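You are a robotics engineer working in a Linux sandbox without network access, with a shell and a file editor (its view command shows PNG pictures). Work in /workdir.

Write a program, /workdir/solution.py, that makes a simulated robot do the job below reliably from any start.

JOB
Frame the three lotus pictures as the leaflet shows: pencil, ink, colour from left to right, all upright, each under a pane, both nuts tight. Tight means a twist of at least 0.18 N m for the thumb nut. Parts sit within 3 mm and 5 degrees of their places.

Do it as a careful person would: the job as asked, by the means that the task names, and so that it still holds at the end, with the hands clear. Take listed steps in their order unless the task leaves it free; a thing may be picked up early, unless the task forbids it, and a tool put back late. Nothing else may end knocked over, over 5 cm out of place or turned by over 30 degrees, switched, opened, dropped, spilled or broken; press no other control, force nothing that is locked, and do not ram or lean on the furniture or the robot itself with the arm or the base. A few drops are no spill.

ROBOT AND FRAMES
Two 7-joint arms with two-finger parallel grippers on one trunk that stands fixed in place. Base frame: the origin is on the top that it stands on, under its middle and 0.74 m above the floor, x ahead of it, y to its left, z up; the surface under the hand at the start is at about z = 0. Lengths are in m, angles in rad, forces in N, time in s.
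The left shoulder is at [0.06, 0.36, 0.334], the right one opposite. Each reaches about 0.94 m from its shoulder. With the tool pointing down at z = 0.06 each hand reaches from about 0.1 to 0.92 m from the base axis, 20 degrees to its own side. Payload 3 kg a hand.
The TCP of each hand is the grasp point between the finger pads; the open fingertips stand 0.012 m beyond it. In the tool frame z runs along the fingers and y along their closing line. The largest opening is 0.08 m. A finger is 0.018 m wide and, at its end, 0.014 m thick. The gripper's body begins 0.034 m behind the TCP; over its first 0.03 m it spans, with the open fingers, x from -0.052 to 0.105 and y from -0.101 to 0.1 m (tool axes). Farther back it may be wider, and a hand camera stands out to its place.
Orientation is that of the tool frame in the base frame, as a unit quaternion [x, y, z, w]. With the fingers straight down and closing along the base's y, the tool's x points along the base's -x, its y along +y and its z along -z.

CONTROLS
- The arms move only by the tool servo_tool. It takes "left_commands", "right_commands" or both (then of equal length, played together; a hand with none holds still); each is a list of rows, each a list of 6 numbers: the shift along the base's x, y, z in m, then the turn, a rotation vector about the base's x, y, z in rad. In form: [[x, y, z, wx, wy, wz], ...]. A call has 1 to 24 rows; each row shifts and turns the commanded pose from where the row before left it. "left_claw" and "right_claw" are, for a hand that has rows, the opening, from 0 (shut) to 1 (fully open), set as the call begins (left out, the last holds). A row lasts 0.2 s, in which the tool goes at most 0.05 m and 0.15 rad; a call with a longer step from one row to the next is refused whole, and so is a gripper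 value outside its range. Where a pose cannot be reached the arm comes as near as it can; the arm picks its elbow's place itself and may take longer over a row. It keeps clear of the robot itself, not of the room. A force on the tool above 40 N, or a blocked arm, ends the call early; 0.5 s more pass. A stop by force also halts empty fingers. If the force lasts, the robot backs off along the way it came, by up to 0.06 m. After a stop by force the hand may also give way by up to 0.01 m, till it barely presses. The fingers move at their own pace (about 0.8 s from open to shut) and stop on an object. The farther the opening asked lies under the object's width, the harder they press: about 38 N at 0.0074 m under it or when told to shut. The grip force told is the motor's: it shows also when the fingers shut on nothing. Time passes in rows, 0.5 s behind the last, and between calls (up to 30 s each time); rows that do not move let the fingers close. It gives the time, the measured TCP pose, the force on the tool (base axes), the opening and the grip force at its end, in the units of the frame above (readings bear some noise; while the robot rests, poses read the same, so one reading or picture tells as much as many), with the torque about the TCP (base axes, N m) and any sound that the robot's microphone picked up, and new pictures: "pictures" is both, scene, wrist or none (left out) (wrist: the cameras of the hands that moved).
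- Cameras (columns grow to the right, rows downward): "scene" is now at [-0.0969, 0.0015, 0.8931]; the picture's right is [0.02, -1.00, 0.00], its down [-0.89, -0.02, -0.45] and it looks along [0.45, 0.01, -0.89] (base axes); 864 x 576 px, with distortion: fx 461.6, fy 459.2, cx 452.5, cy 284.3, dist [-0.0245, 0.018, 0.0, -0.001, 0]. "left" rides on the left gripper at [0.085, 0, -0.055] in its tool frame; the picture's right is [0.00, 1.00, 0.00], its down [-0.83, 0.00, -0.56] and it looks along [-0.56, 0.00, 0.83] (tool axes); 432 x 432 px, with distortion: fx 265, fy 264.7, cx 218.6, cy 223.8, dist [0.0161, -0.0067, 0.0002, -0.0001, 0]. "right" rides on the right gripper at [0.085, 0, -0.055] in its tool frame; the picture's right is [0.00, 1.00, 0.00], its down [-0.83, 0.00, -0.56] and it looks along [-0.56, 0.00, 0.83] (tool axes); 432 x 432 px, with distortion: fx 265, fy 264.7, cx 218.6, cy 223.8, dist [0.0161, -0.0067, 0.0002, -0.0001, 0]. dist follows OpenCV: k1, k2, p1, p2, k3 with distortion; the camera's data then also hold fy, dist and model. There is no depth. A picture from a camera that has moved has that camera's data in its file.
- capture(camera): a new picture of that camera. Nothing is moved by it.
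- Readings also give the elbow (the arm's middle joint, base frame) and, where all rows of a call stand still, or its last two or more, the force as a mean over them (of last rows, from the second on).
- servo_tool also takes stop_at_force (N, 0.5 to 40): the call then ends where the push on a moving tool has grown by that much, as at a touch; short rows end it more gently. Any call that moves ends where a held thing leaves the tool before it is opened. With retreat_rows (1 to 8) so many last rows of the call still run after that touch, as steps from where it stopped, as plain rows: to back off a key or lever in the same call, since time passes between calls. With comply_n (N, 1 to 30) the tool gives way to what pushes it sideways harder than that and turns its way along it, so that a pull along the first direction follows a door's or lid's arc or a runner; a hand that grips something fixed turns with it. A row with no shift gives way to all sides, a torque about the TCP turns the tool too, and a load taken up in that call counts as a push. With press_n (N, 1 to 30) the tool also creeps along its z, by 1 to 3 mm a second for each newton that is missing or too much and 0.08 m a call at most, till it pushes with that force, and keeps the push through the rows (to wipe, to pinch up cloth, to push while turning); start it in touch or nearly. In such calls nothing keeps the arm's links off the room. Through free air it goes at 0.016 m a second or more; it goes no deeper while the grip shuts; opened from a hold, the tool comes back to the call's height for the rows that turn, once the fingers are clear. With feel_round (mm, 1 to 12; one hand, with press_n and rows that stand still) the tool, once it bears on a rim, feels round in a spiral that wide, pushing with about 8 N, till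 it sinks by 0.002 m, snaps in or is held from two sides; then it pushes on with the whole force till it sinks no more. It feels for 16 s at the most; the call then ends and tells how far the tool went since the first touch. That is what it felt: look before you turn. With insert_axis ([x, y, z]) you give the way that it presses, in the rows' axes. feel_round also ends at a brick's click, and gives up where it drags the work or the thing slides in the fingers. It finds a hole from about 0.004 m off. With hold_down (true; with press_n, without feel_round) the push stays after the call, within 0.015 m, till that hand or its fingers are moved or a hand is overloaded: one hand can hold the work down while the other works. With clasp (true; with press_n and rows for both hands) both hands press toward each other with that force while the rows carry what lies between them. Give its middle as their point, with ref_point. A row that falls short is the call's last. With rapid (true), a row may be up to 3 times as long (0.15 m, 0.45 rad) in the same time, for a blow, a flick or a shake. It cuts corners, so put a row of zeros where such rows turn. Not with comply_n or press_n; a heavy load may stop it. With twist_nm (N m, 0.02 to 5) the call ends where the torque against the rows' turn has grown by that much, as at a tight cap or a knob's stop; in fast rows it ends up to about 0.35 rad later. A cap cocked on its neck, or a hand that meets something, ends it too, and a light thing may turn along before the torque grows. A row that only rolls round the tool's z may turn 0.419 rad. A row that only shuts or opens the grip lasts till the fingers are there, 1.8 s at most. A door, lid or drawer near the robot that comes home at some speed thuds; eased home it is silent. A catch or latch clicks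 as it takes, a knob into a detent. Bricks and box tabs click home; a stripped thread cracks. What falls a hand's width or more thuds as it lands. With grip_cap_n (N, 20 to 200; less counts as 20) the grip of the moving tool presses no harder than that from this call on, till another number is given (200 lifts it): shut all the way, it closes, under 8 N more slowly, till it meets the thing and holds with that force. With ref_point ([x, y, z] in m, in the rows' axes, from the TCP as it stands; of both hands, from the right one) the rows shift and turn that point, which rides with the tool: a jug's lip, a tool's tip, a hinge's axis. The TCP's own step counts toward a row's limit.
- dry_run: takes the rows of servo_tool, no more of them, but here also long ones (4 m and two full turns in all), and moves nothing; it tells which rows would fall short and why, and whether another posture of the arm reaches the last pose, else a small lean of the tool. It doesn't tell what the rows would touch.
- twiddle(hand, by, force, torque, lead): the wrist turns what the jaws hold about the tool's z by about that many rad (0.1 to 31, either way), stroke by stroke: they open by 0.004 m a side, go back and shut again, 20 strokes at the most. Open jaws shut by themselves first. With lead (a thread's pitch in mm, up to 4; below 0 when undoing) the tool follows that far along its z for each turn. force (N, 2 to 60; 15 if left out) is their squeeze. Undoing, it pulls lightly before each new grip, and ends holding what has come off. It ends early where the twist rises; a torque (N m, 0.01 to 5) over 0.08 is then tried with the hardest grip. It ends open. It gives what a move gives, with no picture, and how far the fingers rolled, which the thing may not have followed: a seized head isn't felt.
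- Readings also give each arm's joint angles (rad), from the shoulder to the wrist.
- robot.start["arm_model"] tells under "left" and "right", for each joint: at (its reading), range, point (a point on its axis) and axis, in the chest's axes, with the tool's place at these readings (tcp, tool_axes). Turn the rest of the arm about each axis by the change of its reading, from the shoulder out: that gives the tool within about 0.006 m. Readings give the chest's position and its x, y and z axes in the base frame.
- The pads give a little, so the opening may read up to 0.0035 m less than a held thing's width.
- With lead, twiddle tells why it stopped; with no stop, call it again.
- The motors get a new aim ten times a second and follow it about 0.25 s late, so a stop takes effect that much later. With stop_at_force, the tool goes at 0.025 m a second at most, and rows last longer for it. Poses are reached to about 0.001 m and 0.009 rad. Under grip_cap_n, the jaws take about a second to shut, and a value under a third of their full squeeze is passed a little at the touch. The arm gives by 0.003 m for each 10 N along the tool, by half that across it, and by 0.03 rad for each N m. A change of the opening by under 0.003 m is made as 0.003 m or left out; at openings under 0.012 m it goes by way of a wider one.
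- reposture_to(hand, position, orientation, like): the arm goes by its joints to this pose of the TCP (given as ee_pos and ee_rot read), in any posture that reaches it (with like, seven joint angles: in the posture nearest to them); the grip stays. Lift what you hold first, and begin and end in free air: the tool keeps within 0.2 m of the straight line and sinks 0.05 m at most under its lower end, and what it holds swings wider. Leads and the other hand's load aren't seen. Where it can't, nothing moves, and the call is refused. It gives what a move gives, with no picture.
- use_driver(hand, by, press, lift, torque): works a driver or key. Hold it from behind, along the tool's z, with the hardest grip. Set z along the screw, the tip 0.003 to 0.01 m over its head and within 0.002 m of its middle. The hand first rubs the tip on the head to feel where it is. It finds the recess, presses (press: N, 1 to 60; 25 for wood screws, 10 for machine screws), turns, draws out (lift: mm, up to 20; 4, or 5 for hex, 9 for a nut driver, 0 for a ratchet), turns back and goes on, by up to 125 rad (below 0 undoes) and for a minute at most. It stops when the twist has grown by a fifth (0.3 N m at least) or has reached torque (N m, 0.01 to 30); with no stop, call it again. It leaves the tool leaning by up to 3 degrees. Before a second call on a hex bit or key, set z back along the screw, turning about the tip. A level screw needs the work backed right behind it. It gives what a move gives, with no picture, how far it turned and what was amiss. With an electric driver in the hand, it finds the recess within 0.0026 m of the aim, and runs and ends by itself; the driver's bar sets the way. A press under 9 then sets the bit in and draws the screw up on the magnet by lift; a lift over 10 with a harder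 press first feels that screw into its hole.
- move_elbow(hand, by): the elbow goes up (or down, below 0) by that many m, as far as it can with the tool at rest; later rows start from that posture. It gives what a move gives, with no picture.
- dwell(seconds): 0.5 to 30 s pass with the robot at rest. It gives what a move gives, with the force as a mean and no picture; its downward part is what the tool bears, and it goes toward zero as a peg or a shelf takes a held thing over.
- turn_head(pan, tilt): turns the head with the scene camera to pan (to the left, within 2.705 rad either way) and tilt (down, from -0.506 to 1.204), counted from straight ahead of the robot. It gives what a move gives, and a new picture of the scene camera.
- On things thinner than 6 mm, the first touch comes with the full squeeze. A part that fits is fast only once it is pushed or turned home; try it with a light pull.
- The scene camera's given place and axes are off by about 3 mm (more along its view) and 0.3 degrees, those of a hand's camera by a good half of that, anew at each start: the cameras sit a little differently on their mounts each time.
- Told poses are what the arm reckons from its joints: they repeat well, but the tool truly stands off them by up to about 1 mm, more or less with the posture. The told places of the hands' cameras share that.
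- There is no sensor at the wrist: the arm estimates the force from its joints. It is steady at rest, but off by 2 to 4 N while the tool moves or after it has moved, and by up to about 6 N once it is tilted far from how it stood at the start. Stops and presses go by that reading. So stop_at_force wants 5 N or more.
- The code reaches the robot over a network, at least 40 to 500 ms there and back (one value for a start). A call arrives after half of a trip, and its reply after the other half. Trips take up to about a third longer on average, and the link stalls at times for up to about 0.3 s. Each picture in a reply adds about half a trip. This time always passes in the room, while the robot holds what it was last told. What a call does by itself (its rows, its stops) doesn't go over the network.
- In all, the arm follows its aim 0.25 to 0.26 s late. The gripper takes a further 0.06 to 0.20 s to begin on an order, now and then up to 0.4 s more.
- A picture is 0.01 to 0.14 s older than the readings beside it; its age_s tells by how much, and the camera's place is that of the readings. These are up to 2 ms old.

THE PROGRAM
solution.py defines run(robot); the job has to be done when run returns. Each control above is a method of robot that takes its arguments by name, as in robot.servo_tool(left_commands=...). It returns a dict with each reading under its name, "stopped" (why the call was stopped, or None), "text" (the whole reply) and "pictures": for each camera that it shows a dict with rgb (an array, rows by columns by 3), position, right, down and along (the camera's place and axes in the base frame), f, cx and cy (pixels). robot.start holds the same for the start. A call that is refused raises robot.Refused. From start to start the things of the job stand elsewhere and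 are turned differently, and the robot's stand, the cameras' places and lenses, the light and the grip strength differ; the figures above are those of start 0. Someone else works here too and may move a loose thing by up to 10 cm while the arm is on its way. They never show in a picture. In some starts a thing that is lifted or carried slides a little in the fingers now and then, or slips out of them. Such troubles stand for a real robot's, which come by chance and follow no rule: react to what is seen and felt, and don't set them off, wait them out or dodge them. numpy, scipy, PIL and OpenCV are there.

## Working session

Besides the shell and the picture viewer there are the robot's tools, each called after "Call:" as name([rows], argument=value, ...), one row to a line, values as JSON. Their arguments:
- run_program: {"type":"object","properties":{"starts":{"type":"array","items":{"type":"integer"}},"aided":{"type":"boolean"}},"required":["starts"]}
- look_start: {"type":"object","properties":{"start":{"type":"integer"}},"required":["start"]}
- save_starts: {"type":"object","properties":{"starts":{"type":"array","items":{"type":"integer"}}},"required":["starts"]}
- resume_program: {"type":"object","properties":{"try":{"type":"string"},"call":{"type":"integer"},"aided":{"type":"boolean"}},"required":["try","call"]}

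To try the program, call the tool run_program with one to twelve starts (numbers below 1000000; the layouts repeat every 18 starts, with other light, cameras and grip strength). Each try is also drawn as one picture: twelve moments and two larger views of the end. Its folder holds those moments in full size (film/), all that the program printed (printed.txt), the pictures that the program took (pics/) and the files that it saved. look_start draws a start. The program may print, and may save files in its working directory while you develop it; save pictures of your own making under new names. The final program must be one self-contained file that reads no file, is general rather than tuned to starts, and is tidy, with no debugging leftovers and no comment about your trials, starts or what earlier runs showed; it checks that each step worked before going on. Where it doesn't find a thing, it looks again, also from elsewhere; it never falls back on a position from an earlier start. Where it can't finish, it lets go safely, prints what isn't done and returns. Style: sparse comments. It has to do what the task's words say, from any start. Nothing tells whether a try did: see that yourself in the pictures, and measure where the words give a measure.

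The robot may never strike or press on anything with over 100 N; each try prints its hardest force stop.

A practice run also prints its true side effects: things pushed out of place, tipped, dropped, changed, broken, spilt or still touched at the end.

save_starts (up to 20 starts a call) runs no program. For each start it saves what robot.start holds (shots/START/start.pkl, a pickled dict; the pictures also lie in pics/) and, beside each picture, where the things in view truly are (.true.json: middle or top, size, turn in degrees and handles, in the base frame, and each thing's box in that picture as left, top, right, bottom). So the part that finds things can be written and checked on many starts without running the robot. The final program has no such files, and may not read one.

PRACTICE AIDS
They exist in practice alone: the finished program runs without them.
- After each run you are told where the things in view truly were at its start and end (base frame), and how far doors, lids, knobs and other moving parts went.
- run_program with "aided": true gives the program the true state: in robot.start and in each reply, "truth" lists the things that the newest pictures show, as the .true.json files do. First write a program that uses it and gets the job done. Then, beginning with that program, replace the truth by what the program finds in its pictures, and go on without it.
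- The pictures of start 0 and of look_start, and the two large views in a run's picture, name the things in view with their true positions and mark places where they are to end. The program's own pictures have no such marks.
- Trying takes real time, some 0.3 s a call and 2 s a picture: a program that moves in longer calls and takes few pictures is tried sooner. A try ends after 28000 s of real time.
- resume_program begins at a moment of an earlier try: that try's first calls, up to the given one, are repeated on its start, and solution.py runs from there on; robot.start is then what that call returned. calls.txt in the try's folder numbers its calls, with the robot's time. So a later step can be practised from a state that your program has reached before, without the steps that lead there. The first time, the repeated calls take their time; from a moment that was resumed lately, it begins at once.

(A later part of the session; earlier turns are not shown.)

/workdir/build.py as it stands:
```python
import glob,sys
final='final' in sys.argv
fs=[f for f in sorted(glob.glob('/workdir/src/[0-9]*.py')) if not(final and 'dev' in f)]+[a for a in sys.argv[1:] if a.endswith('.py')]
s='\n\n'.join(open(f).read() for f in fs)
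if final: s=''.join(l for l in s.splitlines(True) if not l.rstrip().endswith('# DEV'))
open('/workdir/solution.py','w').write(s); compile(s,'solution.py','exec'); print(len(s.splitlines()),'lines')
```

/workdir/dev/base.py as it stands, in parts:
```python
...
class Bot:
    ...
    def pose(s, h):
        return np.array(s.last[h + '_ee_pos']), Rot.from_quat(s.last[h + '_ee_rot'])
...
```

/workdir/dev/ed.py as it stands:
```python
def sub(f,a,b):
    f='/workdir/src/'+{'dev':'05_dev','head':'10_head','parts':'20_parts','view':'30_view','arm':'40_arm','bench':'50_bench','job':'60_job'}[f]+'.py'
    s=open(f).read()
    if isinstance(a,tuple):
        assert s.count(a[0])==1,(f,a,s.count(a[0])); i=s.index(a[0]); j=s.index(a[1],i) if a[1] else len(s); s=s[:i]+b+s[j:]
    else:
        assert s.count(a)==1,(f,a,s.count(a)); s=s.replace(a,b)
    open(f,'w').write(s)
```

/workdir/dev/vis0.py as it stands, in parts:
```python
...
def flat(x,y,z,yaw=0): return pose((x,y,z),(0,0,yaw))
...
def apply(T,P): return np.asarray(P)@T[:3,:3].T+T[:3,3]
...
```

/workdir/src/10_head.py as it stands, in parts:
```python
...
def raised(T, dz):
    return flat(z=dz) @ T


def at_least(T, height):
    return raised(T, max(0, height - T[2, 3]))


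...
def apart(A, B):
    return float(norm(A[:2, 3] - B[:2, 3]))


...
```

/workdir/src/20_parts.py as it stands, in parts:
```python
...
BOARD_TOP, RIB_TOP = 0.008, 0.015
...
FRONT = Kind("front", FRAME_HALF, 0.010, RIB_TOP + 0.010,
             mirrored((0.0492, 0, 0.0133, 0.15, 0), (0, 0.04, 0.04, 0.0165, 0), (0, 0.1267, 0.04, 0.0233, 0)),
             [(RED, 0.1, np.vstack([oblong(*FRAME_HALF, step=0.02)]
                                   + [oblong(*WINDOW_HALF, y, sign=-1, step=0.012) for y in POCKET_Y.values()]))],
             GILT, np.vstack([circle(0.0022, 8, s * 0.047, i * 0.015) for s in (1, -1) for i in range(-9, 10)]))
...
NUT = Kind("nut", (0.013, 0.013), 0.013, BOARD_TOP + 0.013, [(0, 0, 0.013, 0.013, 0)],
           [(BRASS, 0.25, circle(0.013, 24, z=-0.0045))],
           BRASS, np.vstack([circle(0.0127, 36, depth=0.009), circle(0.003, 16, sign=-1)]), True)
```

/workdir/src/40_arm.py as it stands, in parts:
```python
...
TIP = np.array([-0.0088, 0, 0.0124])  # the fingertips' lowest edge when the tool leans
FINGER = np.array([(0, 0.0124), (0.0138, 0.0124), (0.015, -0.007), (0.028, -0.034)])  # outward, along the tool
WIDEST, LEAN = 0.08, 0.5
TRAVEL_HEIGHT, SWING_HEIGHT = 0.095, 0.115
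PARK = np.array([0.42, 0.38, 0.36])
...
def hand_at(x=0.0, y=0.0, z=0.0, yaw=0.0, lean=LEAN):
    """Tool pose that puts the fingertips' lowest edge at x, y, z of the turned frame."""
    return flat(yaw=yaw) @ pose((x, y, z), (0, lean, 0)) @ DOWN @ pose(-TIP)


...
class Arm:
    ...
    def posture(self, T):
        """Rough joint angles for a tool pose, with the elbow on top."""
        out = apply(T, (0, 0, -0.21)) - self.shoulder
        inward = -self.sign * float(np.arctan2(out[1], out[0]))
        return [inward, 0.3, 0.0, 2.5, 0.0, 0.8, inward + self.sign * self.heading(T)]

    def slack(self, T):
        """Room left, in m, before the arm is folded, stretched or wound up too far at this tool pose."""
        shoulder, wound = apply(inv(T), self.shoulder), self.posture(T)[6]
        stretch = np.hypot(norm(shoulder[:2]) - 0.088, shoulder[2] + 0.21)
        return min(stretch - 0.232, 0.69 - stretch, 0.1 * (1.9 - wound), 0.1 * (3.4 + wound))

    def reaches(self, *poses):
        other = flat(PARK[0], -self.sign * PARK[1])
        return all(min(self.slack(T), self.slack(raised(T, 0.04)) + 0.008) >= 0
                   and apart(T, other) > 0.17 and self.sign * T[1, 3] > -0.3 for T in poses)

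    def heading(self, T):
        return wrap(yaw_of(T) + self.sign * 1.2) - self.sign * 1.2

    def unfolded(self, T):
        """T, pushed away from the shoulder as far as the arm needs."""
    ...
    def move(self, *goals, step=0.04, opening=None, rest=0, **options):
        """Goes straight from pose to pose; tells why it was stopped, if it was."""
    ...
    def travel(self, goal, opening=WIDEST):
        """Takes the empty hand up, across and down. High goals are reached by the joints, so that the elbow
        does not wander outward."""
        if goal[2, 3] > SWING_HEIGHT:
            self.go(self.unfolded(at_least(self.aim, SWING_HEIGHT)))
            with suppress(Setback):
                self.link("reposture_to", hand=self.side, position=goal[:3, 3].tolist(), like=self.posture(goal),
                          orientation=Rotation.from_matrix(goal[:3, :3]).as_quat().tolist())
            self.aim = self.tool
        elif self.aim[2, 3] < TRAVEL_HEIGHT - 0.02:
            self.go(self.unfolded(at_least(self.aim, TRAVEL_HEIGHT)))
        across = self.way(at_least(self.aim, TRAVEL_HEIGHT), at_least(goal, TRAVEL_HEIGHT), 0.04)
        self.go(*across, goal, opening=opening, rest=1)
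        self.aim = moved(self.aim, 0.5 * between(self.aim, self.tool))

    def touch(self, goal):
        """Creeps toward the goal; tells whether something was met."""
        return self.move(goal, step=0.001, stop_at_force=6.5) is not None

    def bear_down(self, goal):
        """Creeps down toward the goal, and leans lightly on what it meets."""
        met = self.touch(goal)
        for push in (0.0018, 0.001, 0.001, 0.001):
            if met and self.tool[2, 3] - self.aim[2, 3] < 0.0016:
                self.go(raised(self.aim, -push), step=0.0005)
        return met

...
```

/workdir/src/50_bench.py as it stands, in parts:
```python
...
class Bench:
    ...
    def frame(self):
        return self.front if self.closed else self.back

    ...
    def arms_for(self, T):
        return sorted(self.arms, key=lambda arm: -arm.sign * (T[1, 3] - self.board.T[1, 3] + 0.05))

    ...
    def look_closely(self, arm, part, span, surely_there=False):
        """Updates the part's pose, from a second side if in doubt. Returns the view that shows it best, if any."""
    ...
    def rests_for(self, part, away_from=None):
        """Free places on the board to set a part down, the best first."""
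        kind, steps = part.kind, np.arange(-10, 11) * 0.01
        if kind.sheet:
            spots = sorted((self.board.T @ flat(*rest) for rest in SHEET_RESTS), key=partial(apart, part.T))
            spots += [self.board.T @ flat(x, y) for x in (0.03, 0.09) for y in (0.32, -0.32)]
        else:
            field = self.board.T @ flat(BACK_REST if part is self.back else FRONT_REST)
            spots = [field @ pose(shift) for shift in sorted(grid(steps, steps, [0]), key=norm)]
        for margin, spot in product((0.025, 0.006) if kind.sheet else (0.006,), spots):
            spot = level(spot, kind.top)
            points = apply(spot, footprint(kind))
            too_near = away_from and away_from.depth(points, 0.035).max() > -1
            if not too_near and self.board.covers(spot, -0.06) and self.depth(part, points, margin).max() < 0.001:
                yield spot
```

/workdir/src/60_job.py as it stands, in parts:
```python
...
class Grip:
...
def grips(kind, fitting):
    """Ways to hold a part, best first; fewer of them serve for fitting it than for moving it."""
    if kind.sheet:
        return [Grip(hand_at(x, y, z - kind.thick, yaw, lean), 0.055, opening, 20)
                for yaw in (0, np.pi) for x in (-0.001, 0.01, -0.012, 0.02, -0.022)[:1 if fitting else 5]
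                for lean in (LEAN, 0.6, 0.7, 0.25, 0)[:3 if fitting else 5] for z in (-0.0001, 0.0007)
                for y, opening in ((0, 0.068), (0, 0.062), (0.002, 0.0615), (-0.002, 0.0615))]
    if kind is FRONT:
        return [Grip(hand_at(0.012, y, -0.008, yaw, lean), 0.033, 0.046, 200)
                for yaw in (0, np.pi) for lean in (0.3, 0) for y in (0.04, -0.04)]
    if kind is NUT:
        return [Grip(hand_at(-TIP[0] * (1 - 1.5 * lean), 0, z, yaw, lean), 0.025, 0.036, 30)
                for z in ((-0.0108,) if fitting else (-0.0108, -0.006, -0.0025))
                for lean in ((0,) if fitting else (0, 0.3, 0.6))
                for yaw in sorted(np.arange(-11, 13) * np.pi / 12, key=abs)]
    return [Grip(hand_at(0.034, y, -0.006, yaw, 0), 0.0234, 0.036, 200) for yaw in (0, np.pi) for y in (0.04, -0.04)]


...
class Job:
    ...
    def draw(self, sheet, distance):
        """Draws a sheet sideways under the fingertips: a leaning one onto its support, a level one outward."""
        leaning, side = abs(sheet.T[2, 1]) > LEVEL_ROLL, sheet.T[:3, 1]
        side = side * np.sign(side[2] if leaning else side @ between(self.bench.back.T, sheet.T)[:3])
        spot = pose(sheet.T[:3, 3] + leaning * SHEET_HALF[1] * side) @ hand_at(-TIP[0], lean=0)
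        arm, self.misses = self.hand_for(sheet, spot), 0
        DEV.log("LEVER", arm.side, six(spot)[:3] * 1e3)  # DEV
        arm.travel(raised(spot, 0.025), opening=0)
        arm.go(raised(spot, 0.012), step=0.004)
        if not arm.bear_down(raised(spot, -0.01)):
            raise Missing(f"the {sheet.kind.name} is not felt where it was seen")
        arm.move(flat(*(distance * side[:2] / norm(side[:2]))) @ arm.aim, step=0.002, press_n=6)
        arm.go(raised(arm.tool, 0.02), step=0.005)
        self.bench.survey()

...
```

```bash
cd /workdir/dev && cat > e1.py <<'EOF'
from ed import sub
sub('job', ('''    if kind.sheet:
        return [Grip(''', '''    if kind is NUT:
        return [Grip'''), '''    yaws = (0,) if fitting else (0, np.pi)
    if kind.sheet:
        return [Grip(hand_at(x, y, z - kind.thick, yaw, lean), 0.055, opening, 20)
                for yaw in yaws for x in (-0.001, 0.01, -0.012, 0.02, -0.022)[:1 if fitting else 5]
                for lean in (LEAN, 0.6, 0.7, 0.25, 0)[:3 if fitting else 5] for z in (-0.0001, 0.0007)
                for y, opening in ((0, 0.068), (0, 0.062), (0.002, 0.0615), (-0.002, 0.0615))]
    if kind is FRONT:
        return [Grip(hand_at(0.012, y, -0.008, yaw, lean), 0.033, 0.046, 200)
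                for yaw in yaws for lean in (0.3, 0) for y in (0.04, -0.04)]
''')
sub('job', "0.0234, 0.036, 200) for yaw in (0, np.pi) for", "0.0234, 0.036, 200) for yaw in yaws for")
sub('job', "if not arm.bear_down(raised(spot, -0.01)):", "if not arm.bear_down(raised(spot, BOARD_TOP + TIP[2] - spot[2, 3] - 0.0005)):")
sub('arm', ('    def reaches(self', '    def heading'), '''    def reaches(self, *poses):
        """Whether the arm can work at these poses while the other one is parked."""
        other_hand, other_shoulder = pose(PARK * [1, -self.sign, 1]), pose(self.shoulder * [1, -1, 1])
        return all(min(self.slack(T), self.slack(raised(T, 0.04)) + 0.008) >= 0 and self.sign * T[1, 3] > -0.3
                   and apart(T, other_hand) > 0.17 and apart(T @ flat(z=-WRIST), other_shoulder) > 0.22
                   for T in poses)

''')
sub('arm', "WIDEST, LEAN = 0.08, 0.5", "WIDEST, LEAN, WRIST = 0.08, 0.5, 0.21")
sub('arm', "apply(T, (0, 0, -0.21))", "apply(T, (0, 0, -WRIST))")
sub('arm', "shoulder[2] + 0.21)", "shoulder[2] + WRIST)")
sub('arm', ('''        if goal[2, 3] > SWING_HEIGHT:''', '''        across = '''), '''        if self.aim[2, 3] < TRAVEL_HEIGHT - 0.02:
            self.move(self.unfolded(at_least(self.aim, SWING_HEIGHT if goal[2, 3] > SWING_HEIGHT else TRAVEL_HEIGHT)))
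        if goal[2, 3] > SWING_HEIGHT:
            if self.aim[2, 3] < SWING_HEIGHT - 0.002:
                self.move(self.unfolded(at_least(self.aim, SWING_HEIGHT)))
            with suppress(Setback):
                self.link("reposture_to", hand=self.side, position=goal[:3, 3].tolist(), like=self.posture(goal),
                          orientation=Rotation.from_matrix(goal[:3, :3]).as_quat().tolist())
            self.aim = self.tool
''')
sub('arm', ('''        if self.aim[2, 3] < TRAVEL_HEIGHT - 0.02:''', '''            with suppress(Setback):
                self.link("reposture'''), '''        swing = goal[2, 3] > SWING_HEIGHT
        if swing or self.aim[2, 3] < TRAVEL_HEIGHT - 0.02:
            self.move(self.unfolded(at_least(self.aim, SWING_HEIGHT if swing else TRAVEL_HEIGHT)))
        if swing:
''')
EOF
python e1.py; cd ..; sed -n '/def travel/,/def touch/p' src/40_arm.py; grep -h "TEXT\|ELBOW\|limit" runs/03[89]*/log.txt runs/040*/log.txt | grep -v "meet the other" | cut -c1-220 | head; grep -c LEVER runs/040*/log.txt; grep -c COAX runs/040*/log.txt
```

```text
    def travel(self, goal, opening=WIDEST):
        """Takes the empty hand up, across and down. High goals are reached by the joints, so that the elbow
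        does not wander outward."""
        swing = goal[2, 3] > SWING_HEIGHT
        if swing or self.aim[2, 3] < TRAVEL_HEIGHT - 0.02:
            self.move(self.unfolded(at_least(self.aim, SWING_HEIGHT if swing else TRAVEL_HEIGHT)))
        if swing:
            with suppress(Setback):
                self.link("reposture_to", hand=self.side, position=goal[:3, 3].tolist(), like=self.posture(goal),
                          orientation=Rotation.from_matrix(goal[:3, :3]).as_quat().tolist())
            self.aim = self.tool
        across = self.way(at_least(self.aim, TRAVEL_HEIGHT), at_least(goal, TRAVEL_HEIGHT), 0.04)
        self.go(*across, goal, opening=opening, rest=1)
        self.aim = moved(self.aim, 0.5 * between(self.aim, self.tool))

    def touch(self, goal):
runs/040_start0/log.txt:1
runs/040_start27/log.txt:0
runs/040_start31/log.txt:2
runs/040_start33/log.txt:0
runs/040_start4/log.txt:2
runs/040_start8/log.txt:0
runs/040_start0/log.txt:0
runs/040_start27/log.txt:0
runs/040_start31/log.txt:0
runs/040_start33/log.txt:0
runs/040_start4/log.txt:0
runs/040_start8/log.txt:0
```

```bash
cd /workdir/dev && cat > e1.py <<'EOF'
from ed import sub
sub('bench', '''                self.loose.append(part)

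''', '''                self.loose.append(part)
        if all(arm.calibrated for arm in self.arms):
            self.look_closely(self.arms_for(self.frame.T)[0], self.frame, 0.02)

''')
EOF
python e1.py; cd ..; python build.py
```

```text
1372 lines
```

Call:
run_program(starts=[36,37,38,39,40,41,42,43,44,45,47,49])

```text
start 36: the program ran to its end; ended at 1376 s after 646 calls; force stops 0; side effects: none; picture: runs/041_start36/film.png
truly, at the start (base frame, m): frame back middle [0.27, 0.03, 0.029], turned -90.0 degrees; pencil picture middle [0.4, 0.245, 0.017], turned -90.0 degrees; acrylic pane middle [0.4, -0.184, 0.017], turned -91.0 degrees; ink picture middle [0.27, 0.35, 0.017], turned -90.0 degrees; acrylic pane middle [0.27, -0.29, 0.017], turned -90.0 degrees; colour picture middle [0.27, 0.245, 0.017], turned -90.0 degrees; acrylic pane middle [0.27, -0.185, 0.017], turned -90.0 degrees; frame front middle [0.434, -0.087, 0.022], turned -97.0 degrees; thumb nut middle [0.373, 0.429, 0.015], turned 157.0 degrees; thumb nut middle [0.321, -0.359, 0.015], turned 127.0 degrees; framing leaflet middle [0.625, 0.03, 0.133], turned -90.0 degrees; framing board middle [0.355, 0.03, 0.008], turned -90.0 degrees
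truly, at the end (base frame, m): frame back middle [0.271, 0.031, 0.029], turned -90.0 degrees; pencil picture middle [0.272, 0.112, 0.022], turned -90.0 degrees; acrylic pane middle [0.272, 0.111, 0.026], turned -90.0 degrees; ink picture middle [0.271, 0.031, 0.022], turned -91.0 degrees; acrylic pane middle [0.271, -0.048, 0.026], turned -90.0 degrees; colour picture middle [0.27, -0.049, 0.022], turned -91.0 degrees; acrylic pane middle [0.27, 0.032, 0.026], turned -91.0 degrees; frame front middle [0.27, 0.031, 0.032], turned -90.0 degrees; thumb nut middle [0.271, 0.163, 0.044], turned 153.0 degrees; thumb nut middle [0.27, -0.101, 0.044], turned 110.0 degrees
Setback: the picture slipped out of the fingers
Setback: the pane slipped out of the fingers
Setback: the nut slipped out of the fingers
Setback: the nut slipped out of the fingers
Setback: the nut slipped out of the fingers
The pictures are framed.

start 37: the program ran to its end; ended at 1602 s after 744 calls; force stops 0; side effects: none; picture: runs/041_start37/film.png
truly, at the start (base frame, m): frame back middle [0.27, 0.03, 0.029], turned -90.0 degrees; pencil picture middle [0.4, 0.245, 0.017], turned -90.0 degrees; acrylic pane middle [0.4, -0.185, 0.017], turned -90.0 degrees; ink picture middle [0.27, 0.35, 0.017], turned -90.0 degrees; acrylic pane middle [0.27, -0.29, 0.017], turned -90.0 degrees; colour picture middle [0.27, 0.245, 0.017], turned -90.0 degrees; acrylic pane middle [0.27, -0.185, 0.017], turned -90.0 degrees; frame front middle [0.432, 0.059, 0.02], turned 85.0 degrees; thumb nut middle [0.352, 0.381, 0.015], turned -78.0 degrees; thumb nut middle [0.437, -0.251, 0.015], turned -25.0 degrees; framing leaflet middle [0.625, 0.03, 0.133], turned -90.0 degrees
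truly, at the end (base frame, m): frame back middle [0.269, 0.026, 0.029], turned -90.0 degrees; pencil picture middle [0.268, 0.105, 0.022], turned -90.0 degrees; acrylic pane middle [0.269, 0.105, 0.026], turned -90.0 degrees; ink picture middle [0.269, 0.025, 0.022], turned -89.0 degrees; acrylic pane middle [0.269, -0.054, 0.026], turned -90.0 degrees; colour picture middle [0.269, -0.054, 0.022], turned -90.0 degrees; acrylic pane middle [0.269, 0.025, 0.026], turned -90.0 degrees; frame front middle [0.269, 0.026, 0.032], turned 90.0 degrees; thumb nut middle [0.268, 0.158, 0.044], turned -79.0 degrees; thumb nut middle [0.27, -0.106, 0.044], turned -34.0 degrees
Setback: the picture slipped out of the fingers
Setback: the picture slipped out of the fingers
Setback: that is not the ink picture
Setback: the pane slipped out of the fingers
Setback: the pane slipped out of the fingers
Setback: the pane slipped out of the fingers
Setback: the front slipped out of the fingers
The pictures are framed.

start 38: the program ran to its end; ended at 1286 s after 534 calls; force stops 0; side effects: none; picture: runs/041_start38/film.png
truly, at the start (base frame, m): frame back middle [0.258, 0.035, 0.029], turned -91.0 degrees; pencil picture middle [0.392, 0.247, 0.017], turned -91.0 degrees; acrylic pane middle [0.384, -0.183, 0.017], turned -91.0 degrees; ink picture middle [0.264, 0.355, 0.017], turned -91.0 degrees; acrylic pane middle [0.252, -0.285, 0.017], turned -91.0 degrees; colour picture middle [0.262, 0.25, 0.017], turned -91.0 degrees; acrylic pane middle [0.254, -0.18, 0.017], turned -91.0 degrees; frame front middle [0.423, 0.031, 0.02], turned -91.0 degrees; thumb nut middle [0.348, 0.38, 0.015], turned 79.0 degrees; thumb nut middle [0.37,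 -0.327, 0.015], turned 20.0 degrees; framing leaflet middle [0.623, -0.037, 0.133], turned -90.0 degrees
truly, at the end (base frame, m): frame back middle [0.258, 0.03, 0.029], turned -92.0 degrees; pencil picture middle [0.262, 0.11, 0.022], turned -92.0 degrees; acrylic pane middle [0.261, 0.11, 0.026], turned -92.0 degrees; ink picture middle [0.259, 0.03, 0.022], turned -92.0 degrees; acrylic pane middle [0.256, -0.05, 0.026], turned -92.0 degrees; colour picture middle [0.256, -0.05, 0.022], turned -92.0 degrees; acrylic pane middle [0.259, 0.03, 0.026], turned -92.0 degrees; frame front middle [0.258, 0.029, 0.032], turned -92.0 degrees; thumb nut middle [0.263, 0.161, 0.044], turned 71.0 degrees; thumb nut middle [0.253, -0.102, 0.044], turned 5.0 degrees
Setback: the picture slipped out of the fingers
Setback: the nut slipped out of the fingers
The pictures are framed.

start 39: the program ran to its end; ended at 1128 s after 479 calls; force stops 0; side effects: none; picture: runs/041_start39/film.png
truly, at the start (base frame, m): frame back middle [0.228, 0.048, 0.029], turned 100.0 degrees; pencil picture middle [0.385, 0.245, 0.017], turned -93.0 degrees; acrylic pane middle [0.363, -0.184, 0.017], turned -93.0 degrees; ink picture middle [0.261, 0.357, 0.017], turned -93.0 degrees; acrylic pane middle [0.228, -0.282, 0.017], turned -93.0 degrees; colour picture middle [0.255, 0.252, 0.017], turned -93.0 degrees; acrylic pane middle [0.234, -0.177, 0.017], turned -93.0 degrees; frame front middle [0.409, 0.029, 0.02], turned -93.0 degrees; thumb nut middle [0.411, 0.312, 0.015], turned 83.0 degrees; thumb nut middle [0.389, -0.244, 0.015], turned -9.0 degrees; framing leaflet middle [0.635, 0.019, 0.133], turned -90.0 degrees; framing board middle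 [0.329, 0.033, 0.008], turned -93.0 degrees
truly, at the end (base frame, m): frame back middle [0.259, 0.038, 0.029], turned 84.0 degrees; pencil picture middle [0.268, 0.119, 0.022], turned -96.0 degrees; acrylic pane middle [0.267, 0.118, 0.026], turned -96.0 degrees; ink picture middle [0.26, 0.039, 0.022], turned -96.0 degrees; acrylic pane middle [0.251, -0.041, 0.026], turned -96.0 degrees; colour picture middle [0.251, -0.041, 0.022], turned -96.0 degrees; acrylic pane middle [0.259, 0.038, 0.026], turned -96.0 degrees; frame front middle [0.259, 0.038, 0.032], turned -96.0 degrees; thumb nut middle [0.273, 0.17, 0.044], turned 66.0 degrees; thumb nut middle [0.245, -0.093, 0.044], turned -30.0 degrees
The pictures are framed.

start 40: the program ran to its end; ended at 1220 s after 630 calls; force stops 0; side effects: none; picture: runs/041_start40/film.png
truly, at the start (base frame, m): frame back middle [0.207, 0.066, 0.029], turned 118.0 degrees; pencil picture middle [0.382, 0.287, 0.017], turned -90.0 degrees; acrylic pane middle [0.38, -0.143, 0.017], turned -90.0 degrees; ink picture middle [0.253, 0.393, 0.017], turned -90.0 degrees; acrylic pane middle [0.249, -0.247, 0.017], turned -90.0 degrees; colour picture middle [0.252, 0.288, 0.017], turned -90.0 degrees; acrylic pane middle [0.25, -0.142, 0.017], turned -90.0 degrees; frame front middle [0.416, 0.072, 0.02], turned -90.0 degrees; thumb nut middle [0.36, 0.425, 0.015], turned 107.0 degrees; thumb nut middle [0.404, -0.202, 0.015], turned 153.0 degrees; framing leaflet middle [0.623, 0.098, 0.133], turned -90.0 degrees; framing board middle [0.336, 0.072, 0.008], turned -90.0 degrees
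truly, at the end (base frame, m): frame back middle [0.255, 0.073, 0.029], turned 88.0 degrees; pencil picture middle [0.258, 0.152, 0.022], turned -92.0 degrees; acrylic pane middle [0.257, 0.153, 0.026], turned -92.0 degrees; ink picture middle [0.255, 0.072, 0.022], turned -92.0 degrees; acrylic pane middle [0.251, -0.007, 0.026], turned -92.0 degrees; colour picture middle [0.252, -0.007, 0.022], turned -92.0 degrees; acrylic pane middle [0.254, 0.073, 0.026], turned -92.0 degrees; frame front middle [0.255, 0.072, 0.032], turned -92.0 degrees; thumb nut middle [0.259, 0.205, 0.044], turned 95.0 degrees; thumb nut middle [0.25, -0.059, 0.044], turned 141.0 degrees; framing leaflet middle [0.623, 0.098, 0.133], turned -90.0 degrees
Setback: the picture slipped out of the fingers
Setback: the pane is not where it was
Setback: the pane is not where it was
Setback: the pane is not where it was
The pictures are framed.

start 41: the program ran to its end; ended at 1064 s after 510 calls; force stops 0; side effects: none; picture: runs/041_start41/film.png
truly, at the start (base frame, m): frame back middle [0.187, 0.049, 0.029], turned -72.0 degrees; pencil picture middle [0.392, 0.245, 0.017], turned -92.0 degrees; acrylic pane middle [0.378, -0.185, 0.017], turned -92.0 degrees; ink picture middle [0.265, 0.354, 0.017], turned -92.0 degrees; acrylic pane middle [0.244, -0.286, 0.017], turned -92.0 degrees; colour picture middle [0.262, 0.249, 0.017], turned -92.0 degrees; acrylic pane middle [0.248, -0.181, 0.017], turned -92.0 degrees; frame front middle [0.42, 0.029, 0.02], turned -92.0 degrees; thumb nut middle [0.323, 0.426, 0.015], turned 93.0 degrees; thumb nut middle [0.392, -0.252, 0.015], turned -30.0 degrees; framing leaflet middle [0.625, 0.03, 0.133],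 turned -90.0 degrees; framing board middle [0.34, 0.031, 0.008], turned -92.0 degrees
truly, at the end (base frame, m): frame back middle [0.247, 0.03, 0.029], turned -88.0 degrees; pencil picture middle [0.244, 0.111, 0.022], turned -88.0 degrees; acrylic pane middle [0.244, 0.111, 0.026], turned -88.0 degrees; ink picture middle [0.247, 0.031, 0.022], turned -88.0 degrees; acrylic pane middle [0.25, -0.05, 0.026], turned -88.0 degrees; colour picture middle [0.251, -0.049, 0.022], turned -88.0 degrees; acrylic pane middle [0.247, 0.03, 0.026], turned -88.0 degrees; frame front middle [0.246, 0.03, 0.032], turned -88.0 degrees; thumb nut middle [0.243, 0.162, 0.044], turned 79.0 degrees; thumb nut middle [0.251, -0.102, 0.044], turned -36.0 degrees
Setback: the picture sits badly in the hand
The pictures are framed.

start 42: the program ran to its end; ended at 1088 s after 476 calls; force stops 0; side effects: none; picture: runs/041_start42/film.png
truly, at the start (base frame, m): frame back middle [0.27, -0.07, 0.029], turned -90.0 degrees; pencil picture middle [0.4, 0.145, 0.017], turned -90.0 degrees; acrylic pane middle [0.4, -0.285, 0.017], turned -90.0 degrees; ink picture middle [0.27, 0.25, 0.017], turned -90.0 degrees; acrylic pane middle [0.27, -0.39, 0.017], turned -90.0 degrees; colour picture middle [0.27, 0.145, 0.017], turned -90.0 degrees; acrylic pane middle [0.27, -0.285, 0.017], turned -90.0 degrees; frame front middle [0.435, -0.07, 0.02], turned -90.0 degrees; thumb nut middle [0.313, 0.337, 0.011], turned 26.0 degrees; thumb nut middle [0.408, -0.36, 0.015], turned 71.0 degrees; framing leaflet middle [0.625, -0.07, 0.133], turned -90.0 degrees; framing board middle [0.355, -0.07, 0.008], turned -90.0 degrees
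truly, at the end (base frame, m): frame back middle [0.273, -0.067, 0.029], turned -91.0 degrees; pencil picture middle [0.274, 0.013, 0.022], turned -91.0 degrees; acrylic pane middle [0.274, 0.014, 0.026], turned -91.0 degrees; ink picture middle [0.273, -0.066, 0.022], turned -91.0 degrees; acrylic pane middle [0.272, -0.147, 0.026], turned -91.0 degrees; colour picture middle [0.272, -0.147, 0.022], turned -91.0 degrees; acrylic pane middle [0.273, -0.066, 0.026], turned -91.0 degrees; frame front middle [0.273, -0.067, 0.032], turned -91.0 degrees; thumb nut middle [0.274, 0.065, 0.044], turned 26.0 degrees; thumb nut middle [0.271, -0.199, 0.044], turned 52.0 degrees
The pictures are framed.

start 43: the program ran to its end; ended at 1064 s after 474 calls; force stops 0; side effects: none; picture: runs/041_start43/film.png
truly, at the start (base frame, m): frame back middle [0.212, 0.092, 0.029], turned 128.0 degrees; pencil picture middle [0.4, 0.295, 0.017], turned -90.0 degrees; acrylic pane middle [0.4, -0.135, 0.017], turned -90.0 degrees; ink picture middle [0.27, 0.4, 0.017], turned -90.0 degrees; acrylic pane middle [0.27, -0.24, 0.017], turned -90.0 degrees; colour picture middle [0.27, 0.295, 0.017], turned -90.0 degrees; acrylic pane middle [0.27, -0.135, 0.017], turned -90.0 degrees; frame front middle [0.435, 0.08, 0.02], turned -90.0 degrees; thumb nut middle [0.373, 0.389, 0.015], turned -2.0 degrees; thumb nut middle [0.376, -0.203, 0.015], turned -38.0 degrees; framing leaflet middle [0.625, 0.08, 0.133], turned -90.0 degrees; framing board middle [0.355, 0.08, 0.008], turned -90.0 degrees
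truly, at the end (base frame, m): frame back middle [0.272, 0.069, 0.029], turned 88.0 degrees; pencil picture middle [0.275, 0.15, 0.022], turned -92.0 degrees; acrylic pane middle [0.274, 0.149, 0.026], turned -92.0 degrees; ink picture middle [0.273, 0.07, 0.022], turned -92.0 degrees; acrylic pane middle [0.271, -0.01, 0.025], turned -91.0 degrees; colour picture middle [0.271, -0.01, 0.022], turned -92.0 degrees; acrylic pane middle [0.273, 0.07, 0.026], turned -92.0 degrees; frame front middle [0.271, 0.069, 0.032], turned -92.0 degrees; thumb nut middle [0.276, 0.201, 0.044], turned -17.0 degrees; thumb nut middle [0.268, -0.063, 0.044], turned -53.0 degrees
The pictures are framed.

start 44: the program ran to its end; ended at 1230 s after 529 calls; force stops 1, the hardest at 40 N; side effects: none; picture: runs/041_start44/film.png
truly, at the start (base frame, m): frame back middle [0.182, 0.037, 0.029], turned -96.0 degrees; pencil picture middle [0.384, 0.252, 0.017], turned -92.0 degrees; acrylic pane middle [0.371, -0.178, 0.017], turned -92.0 degrees; ink picture middle [0.258, 0.361, 0.017], turned -92.0 degrees; acrylic pane middle [0.238, -0.279, 0.017], turned -92.0 degrees; colour picture middle [0.254, 0.256, 0.017], turned -92.0 degrees; acrylic pane middle [0.241, -0.174, 0.017], turned -92.0 degrees; frame front middle [0.413, 0.036, 0.02], turned -92.0 degrees; thumb nut middle [0.425, 0.42, 0.015], turned 117.0 degrees; thumb nut middle [0.404, -0.29, 0.015], turned -105.0 degrees; framing leaflet middle [0.631, 0.011, 0.133], turned -90.0 degrees; framing board middle [0.333, 0.038, 0.008], turned -92.0 degrees
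truly, at the end (base frame, m): frame back middle [0.259, 0.039, 0.029], turned -94.0 degrees; pencil picture middle [0.266, 0.119, 0.022], turned -94.0 degrees; acrylic pane middle [0.265, 0.118, 0.026], turned -94.0 degrees; ink picture middle [0.26, 0.039, 0.022], turned -94.0 degrees; acrylic pane middle [0.254, -0.041, 0.026], turned -94.0 degrees; colour picture middle [0.254, -0.04, 0.022], turned -94.0 degrees; acrylic pane middle [0.26, 0.039, 0.026], turned -94.0 degrees; frame front middle [0.259, 0.038, 0.032], turned -94.0 degrees; thumb nut middle [0.269, 0.17, 0.044], turned 93.0 degrees; thumb nut middle [0.25, -0.093, 0.044], turned -135.0 degrees
Setback: the left hand did not arrive (stopped in row 3 (left hand): the force on the tool passed its limit at 40 N (the readings are from after the stop); the commanded pose is now the measured one)
The pictures are framed.

start 45: the program ran to its end; ended at 1010 s after 482 calls; force stops 0; side effects: none; picture: runs/041_start45/film.png
truly, at the start (base frame, m): frame back middle [0.181, -0.095, 0.029], turned -82.0 degrees; pencil picture middle [0.366, 0.136, 0.017], turned -87.0 degrees; acrylic pane middle [0.389, -0.294, 0.017], turned -87.0 degrees; ink picture middle [0.23, 0.234, 0.017], turned -87.0 degrees; acrylic pane middle [0.264, -0.405, 0.017], turned -87.0 degrees; colour picture middle [0.236, 0.129, 0.017], turned -87.0 degrees; acrylic pane middle [0.259, -0.301, 0.017], turned -87.0 degrees; frame front middle [0.412, -0.077, 0.02], turned -87.0 degrees; thumb nut middle [0.309, 0.343, 0.007], turned -60.0 degrees; thumb nut middle [0.343, -0.46, 0.015], turned 65.0 degrees; framing leaflet middle [0.633, -0.048, 0.133], turned -90.0 degrees; framing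 board middle [0.332, -0.081, 0.008], turned -87.0 degrees
truly, at the end (base frame, m): frame back middle [0.252, -0.08, 0.029], turned -88.0 degrees; pencil picture middle [0.249, 0.001, 0.022], turned -88.0 degrees; acrylic pane middle [0.249, 0.001, 0.026], turned -88.0 degrees; ink picture middle [0.253, -0.079, 0.022], turned -88.0 degrees; acrylic pane middle [0.256, -0.16, 0.026], turned -88.0 degrees; colour picture middle [0.256, -0.16, 0.022], turned -88.0 degrees; acrylic pane middle [0.253, -0.08, 0.026], turned -87.0 degrees; frame front middle [0.252, -0.08, 0.032], turned -88.0 degrees; thumb nut middle [0.247, 0.052, 0.044], turned -79.0 degrees; thumb nut middle [0.258, -0.212, 0.044], turned 53.0 degrees
The pictures are framed.

start 47: the program ran to its end; ended at 1031 s after 486 calls; force stops 0; side effects: none; picture: runs/041_start47/film.png
truly, at the start (base frame, m): frame back middle [0.236, 0.033, 0.029], turned -87.0 degrees; pencil picture middle [0.356, 0.254, 0.017], turned -87.0 degrees; acrylic pane middle [0.376, -0.176, 0.017], turned -87.0 degrees; ink picture middle [0.222, 0.353, 0.017], turned -87.0 degrees; acrylic pane middle [0.25, -0.286, 0.017], turned -87.0 degrees; colour picture middle [0.227, 0.248, 0.017], turned -87.0 degrees; acrylic pane middle [0.246, -0.181, 0.017], turned -87.0 degrees; frame front middle [0.401, 0.041, 0.02], turned -87.0 degrees; thumb nut middle [0.376, 0.406, 0.015], turned 28.0 degrees; thumb nut middle [0.356, -0.261, 0.015], turned -88.0 degrees; framing leaflet middle [0.629, -0.017, 0.133], turned -92.0 degrees; framing board middle [0.321, 0.037, 0.008], turned -87.0 degrees
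truly, at the end (base frame, m): frame back middle [0.238, 0.034, 0.029], turned -89.0 degrees; pencil picture middle [0.237, 0.114, 0.022], turned -88.0 degrees; acrylic pane middle [0.237, 0.115, 0.026], turned -89.0 degrees; ink picture middle [0.239, 0.034, 0.022], turned -89.0 degrees; acrylic pane middle [0.241, -0.045, 0.026], turned -89.0 degrees; colour picture middle [0.241, -0.045, 0.022], turned -89.0 degrees; acrylic pane middle [0.239, 0.034, 0.026], turned -89.0 degrees; frame front middle [0.239, 0.034, 0.032], turned -89.0 degrees; thumb nut middle [0.235, 0.166, 0.044], turned 27.0 degrees; thumb nut middle [0.242, -0.098, 0.044], turned -105.0 degrees
Setback: the nut slipped out of the fingers
The pictures are framed.

start 49: the program ran to its end; ended at 1102 s after 688 calls; force stops 0; side effects: none; picture: runs/041_start49/film.png
truly, at the start (base frame, m): frame back middle [0.266, -0.063, 0.029], turned -90.0 degrees; pencil picture middle [0.396, 0.152, 0.017], turned -90.0 degrees; acrylic pane middle [0.396, -0.278, 0.017], turned -90.0 degrees; ink picture middle [0.266, 0.257, 0.017], turned -90.0 degrees; acrylic pane middle [0.266, -0.383, 0.017], turned -90.0 degrees; colour picture middle [0.266, 0.152, 0.017], turned -90.0 degrees; acrylic pane middle [0.266, -0.278, 0.017], turned -90.0 degrees; frame front middle [0.431, -0.063, 0.02], turned -90.0 degrees; thumb nut middle [0.346, 0.336, 0.015], turned -167.0 degrees; thumb nut middle [0.373, -0.409, 0.015], turned 132.0 degrees; framing leaflet middle [0.631, 0.033, 0.133], turned -89.0 degrees; framing board middle [0.351, -0.063, 0.008], turned -90.0 degrees
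truly, at the end (base frame, m): frame back middle [0.267, -0.061, 0.029], turned -90.0 degrees; pencil picture middle [0.268, 0.02, 0.022], turned -90.0 degrees; acrylic pane middle [0.267, 0.02, 0.026], turned -90.0 degrees; ink picture middle [0.267, -0.06, 0.022], turned -90.0 degrees; acrylic pane middle [0.267, -0.14, 0.026], turned -90.0 degrees; colour picture middle [0.267, -0.14, 0.022], turned -90.0 degrees; acrylic pane middle [0.267, -0.06, 0.026], turned -90.0 degrees; frame front middle [0.267, -0.06, 0.032], turned -90.0 degrees; thumb nut middle [0.431, -0.063, 0.015], turned -173.0 degrees; thumb nut middle [0.373, -0.409, 0.015], turned 132.0 degrees
Setback: the picture sits badly in the hand
Not done: left thumb nut, right thumb nut
```

```bash
cd /workdir && ls && wc -l src/* && cat dev/lg.sh dev/ev.sh && dev/lg.sh 041_start49 "BRING nut" 60
```

```text
build.py
dev
pics
runs
shots
solution.py
src
src_old2
src_old3
src_old4
src_old5
start0
   64 src/05_dev.py
   86 src/10_head.py
  128 src/20_parts.py
  215 src/30_view.py
  198 src/40_arm.py
  266 src/50_bench.py
  403 src/60_job.py
 1360 total
#!/bin/bash
# lg.sh RUN from-regex n
grep -v "hop\|reposture\|servo_tool.*changed by as\|stops so far" /workdir/runs/$1/log.txt | sed -n "/$2/,\$p" | head -${3:-40} | sed 's/  */ /g; s/\([0-9]\.[0-9]\)[0-9]\+/\1/g' | cut -c1-${4:-130}
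#!/bin/bash
# ev.sh RUN regex [cols]
grep -h "${2:-SPOIL\|SETB\|limit\|ELBOW\|ASIDE\|TIGHT\|STARTED\|DROPPED\|fell\|tight\|TEXT}" /workdir/runs/$1/log.txt | sed 's/np.float64//; s/  */ /g; s/\([1-9]\.[0-9]\)[0-9]\+/\1/g' | cut -c1-${3:-150}
[358 v45 538s] BRING nut None
[358 v45 538s] ASIDE nut
[362 v46 541s] sight left nut [346.3 336.9 20.9 -0. -0.0 0.1 ] moved [-0.2 0.0 0.0 -0. 0.0 0.0] 1.0
[364 v47 544s] sight left nut [346.2 337.0 21.0 0.0 -0.0 0.1] moved [-0.1 0.0 0.0 0.0 0. 0.0] 0.9
[366 v47 550s] at grip [ 0.0 0.3 -0.4] [ 0.0 -0.0 3.6 284.3 -779.3] 0.0 0.0
[367 v47 552s] shut 246 29.7
[377 v48 571s] sight left nut [433.2 -63.3 13.0 0. -0. -0.7] moved [ 1.6 0.2 -8.2 -2.1 5.1 -0.1] 1.0
[377 v48 571s] tight nut (np.float64(0.0), 'board')
[377 v48 571s] BRING nut left
[377 v48 571s] ASIDE nut
[379 v49 573s] sight left nut [433.1 -63.3 13.0 0. 0.0 -0.7 ] moved [-0.0 -0.0 0.0 0. 0.0 0.0] 1.0
[381 v50 577s] sight left nut [432.1 -63.3 20.8 0.0 0.0 -0.6] moved [-1.0 0.0 7.8 0.0 0.0 0. ] 0.9
[384 v50 583s] at grip [ 0.1 0.4 -0.4] [ -0. 0. 9.9 -0. -1047.2] 0.0 0.0
[385 v50 585s] shut 230 28.8
[394 v51 599s] sight left nut [433.4 -63.3 13.0 0. 0. -0.7] moved [ 1.4 0.0 -8.0 -0.0 -0.0 -0.0] 0.9
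[394 v51 599s] tight nut (np.float64(0.0), 'board')
[394 v51 599s] BRING nut left
[394 v51 599s] ASIDE nut
[396 v52 601s] sight left nut [433.4 -63.5 13.0 0.0 0.0 -0.8] moved [-0. -0.2 0.0 0. 0.0 -0.1 ] 0.9
[398 v53 605s] sight left nut [432.5 -63.1 20.8 0.0 0.0 -0.7] moved [-0.8 0.4 7.8 0.0 -0.0 0.0] 0.9
[400 v53 610s] at grip [0.0 0.0 0.4] [ -0. 0. 9.9 -0. -1047.2] 0.0 0.0
[401 v53 611s] shut 230 29.1
[410 v54 626s] sight left nut [433.6 -62.3 13.0 0.0 0.0 -0.4] moved [ 1.2 -0.2 -7.6 -0.0 -0. 0.3] 1.0
[410 v54 626s] tight nut (np.float64(0.0), 'board')
[410 v54 626s] BRING nut left
[410 v54 626s] ASIDE nut
[412 v55 628s] sight left nut [432.8 -61.9 20.9 -0.0 -0.0 -0.5] moved [-0.8 0.4 7.9 -0.0 -0.0 -0.1] 0.9
[414 v56 631s] sight left nut [432.8 -62.0 20.8 0.0 0.0 -0.5] moved [-0.0 -0.1 -0.0 0.0 0.0 -0. ] 1.0
[416 v56 638s] at grip [-0.3 -0.0 -0.8] [ -0. 0. 1.6 -0. -1047.2] 0.0 0.0
[417 v56 639s] shut 234 29.9
[426 v57 654s] sight left nut [432.7 -63.4 13.0 -0. 0.0 -0.7 ] moved [ 0.5 -0.3 -7.7 -0.0 -0.0 -0.1] 0.9
[426 v57 654s] tight nut (np.float64(0.0), 'board')
[426 v57 654s] BRING nut left
[426 v57 654s] ASIDE nut
[428 v58 656s] sight left nut [432.8 -63.1 13.0 0. 0.0 -0.4] moved [0.0 0.2 0.0 0. 0. 0.2] 1.0
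[430 v59 660s] sight left nut [431.9 -62.9 20.8 0.0 0.0 -0.4] moved [-0.8 0.2 7.8 0.0 0. 0.0] 0.9
[433 v59 666s] at grip [ 0.1 -0.7 0.4] [ -0. 0. 9.9 -0. -1047.2] 0.0 0.0
[434 v59 668s] shut 230 28.6
[443 v60 682s] sight left nut [432.7 -62.3 13.0 0. 0.0 -0.4] moved [ 0.5 0.3 -7.2 -0.0 0. 0.0] 1.0
[443 v60 682s] tight nut (np.float64(0.0), 'board')
[443 v60 682s] BRING nut left
[443 v60 682s] ASIDE nut
[445 v61 684s] sight left nut [432.6 -62.6 13.0 0.0 0.0 -0.6] moved [-0.0 -0.3 -0. 0. -0.0 -0.1] 0.9
[447 v62 688s] sight left nut [431.9 -62.4 20.8 0.0 0.0 -0.5] moved [-0.7 0.2 7.8 0.0 0.0 0.0] 0.9
[450 v62 694s] at grip [ 0.8 0.1 -0.3] [ -0. 0. 9.9 -0. -785.4] 0.0 0.0
[451 v62 695s] shut 246 29.6
[460 v63 710s] sight left nut [432.8 -62.6 13.0 0. 0.0 -1. ] moved [ 1.3 0.3 -7.7 -0.0 -0.0 -0.4] 1.0
[460 v63 710s] tight nut (np.float64(0.0), 'board')
[460 v63 710s] BRING nut left
[460 v63 710s] ASIDE nut
[462 v64 712s] sight left nut [431.7 -62.4 20.9 -0. -0.0 -0.8] moved [-1.0 0.2 7.9 -0. -0.0 0.1] 0.9
[464 v65 715s] sight left nut [431.8 -62.6 20.8 0.0 0.0 -0.8] moved [ 0.1 -0.1 -0.0 0.0 0.0 0.0] 1.0
[466 v65 721s] at grip [ 0.3 -0.2 -0.1] [ -0. 0. 1.6 -0. -785.4] 0.0 0.0
[467 v65 722s] shut 250 30.6
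[476 v66 738s] sight left nut [433.4 -62.3 13.0 0. 0.0 -0.8] moved [ 1.0 0. -7.5 2.5 1.0 -0.0] 1.0
[476 v66 738s] tight nut (np.float64(0.0), 'board')
[476 v66 738s] BRING nut left
[476 v66 738s] ASIDE nut
[478 v67 740s] sight left nut [433.6 -62.3 13.0 0. 0.0 -1.1] moved [ 0.1 0.0 0.0 0. 0. -0.2] 1.0
[480 v68 744s] sight left nut [432.6 -62.1 20.8 0.0 0.0 -1.0] moved [-0.9 0.1 7.8 0.0 -0. 0.0] 0.9
```

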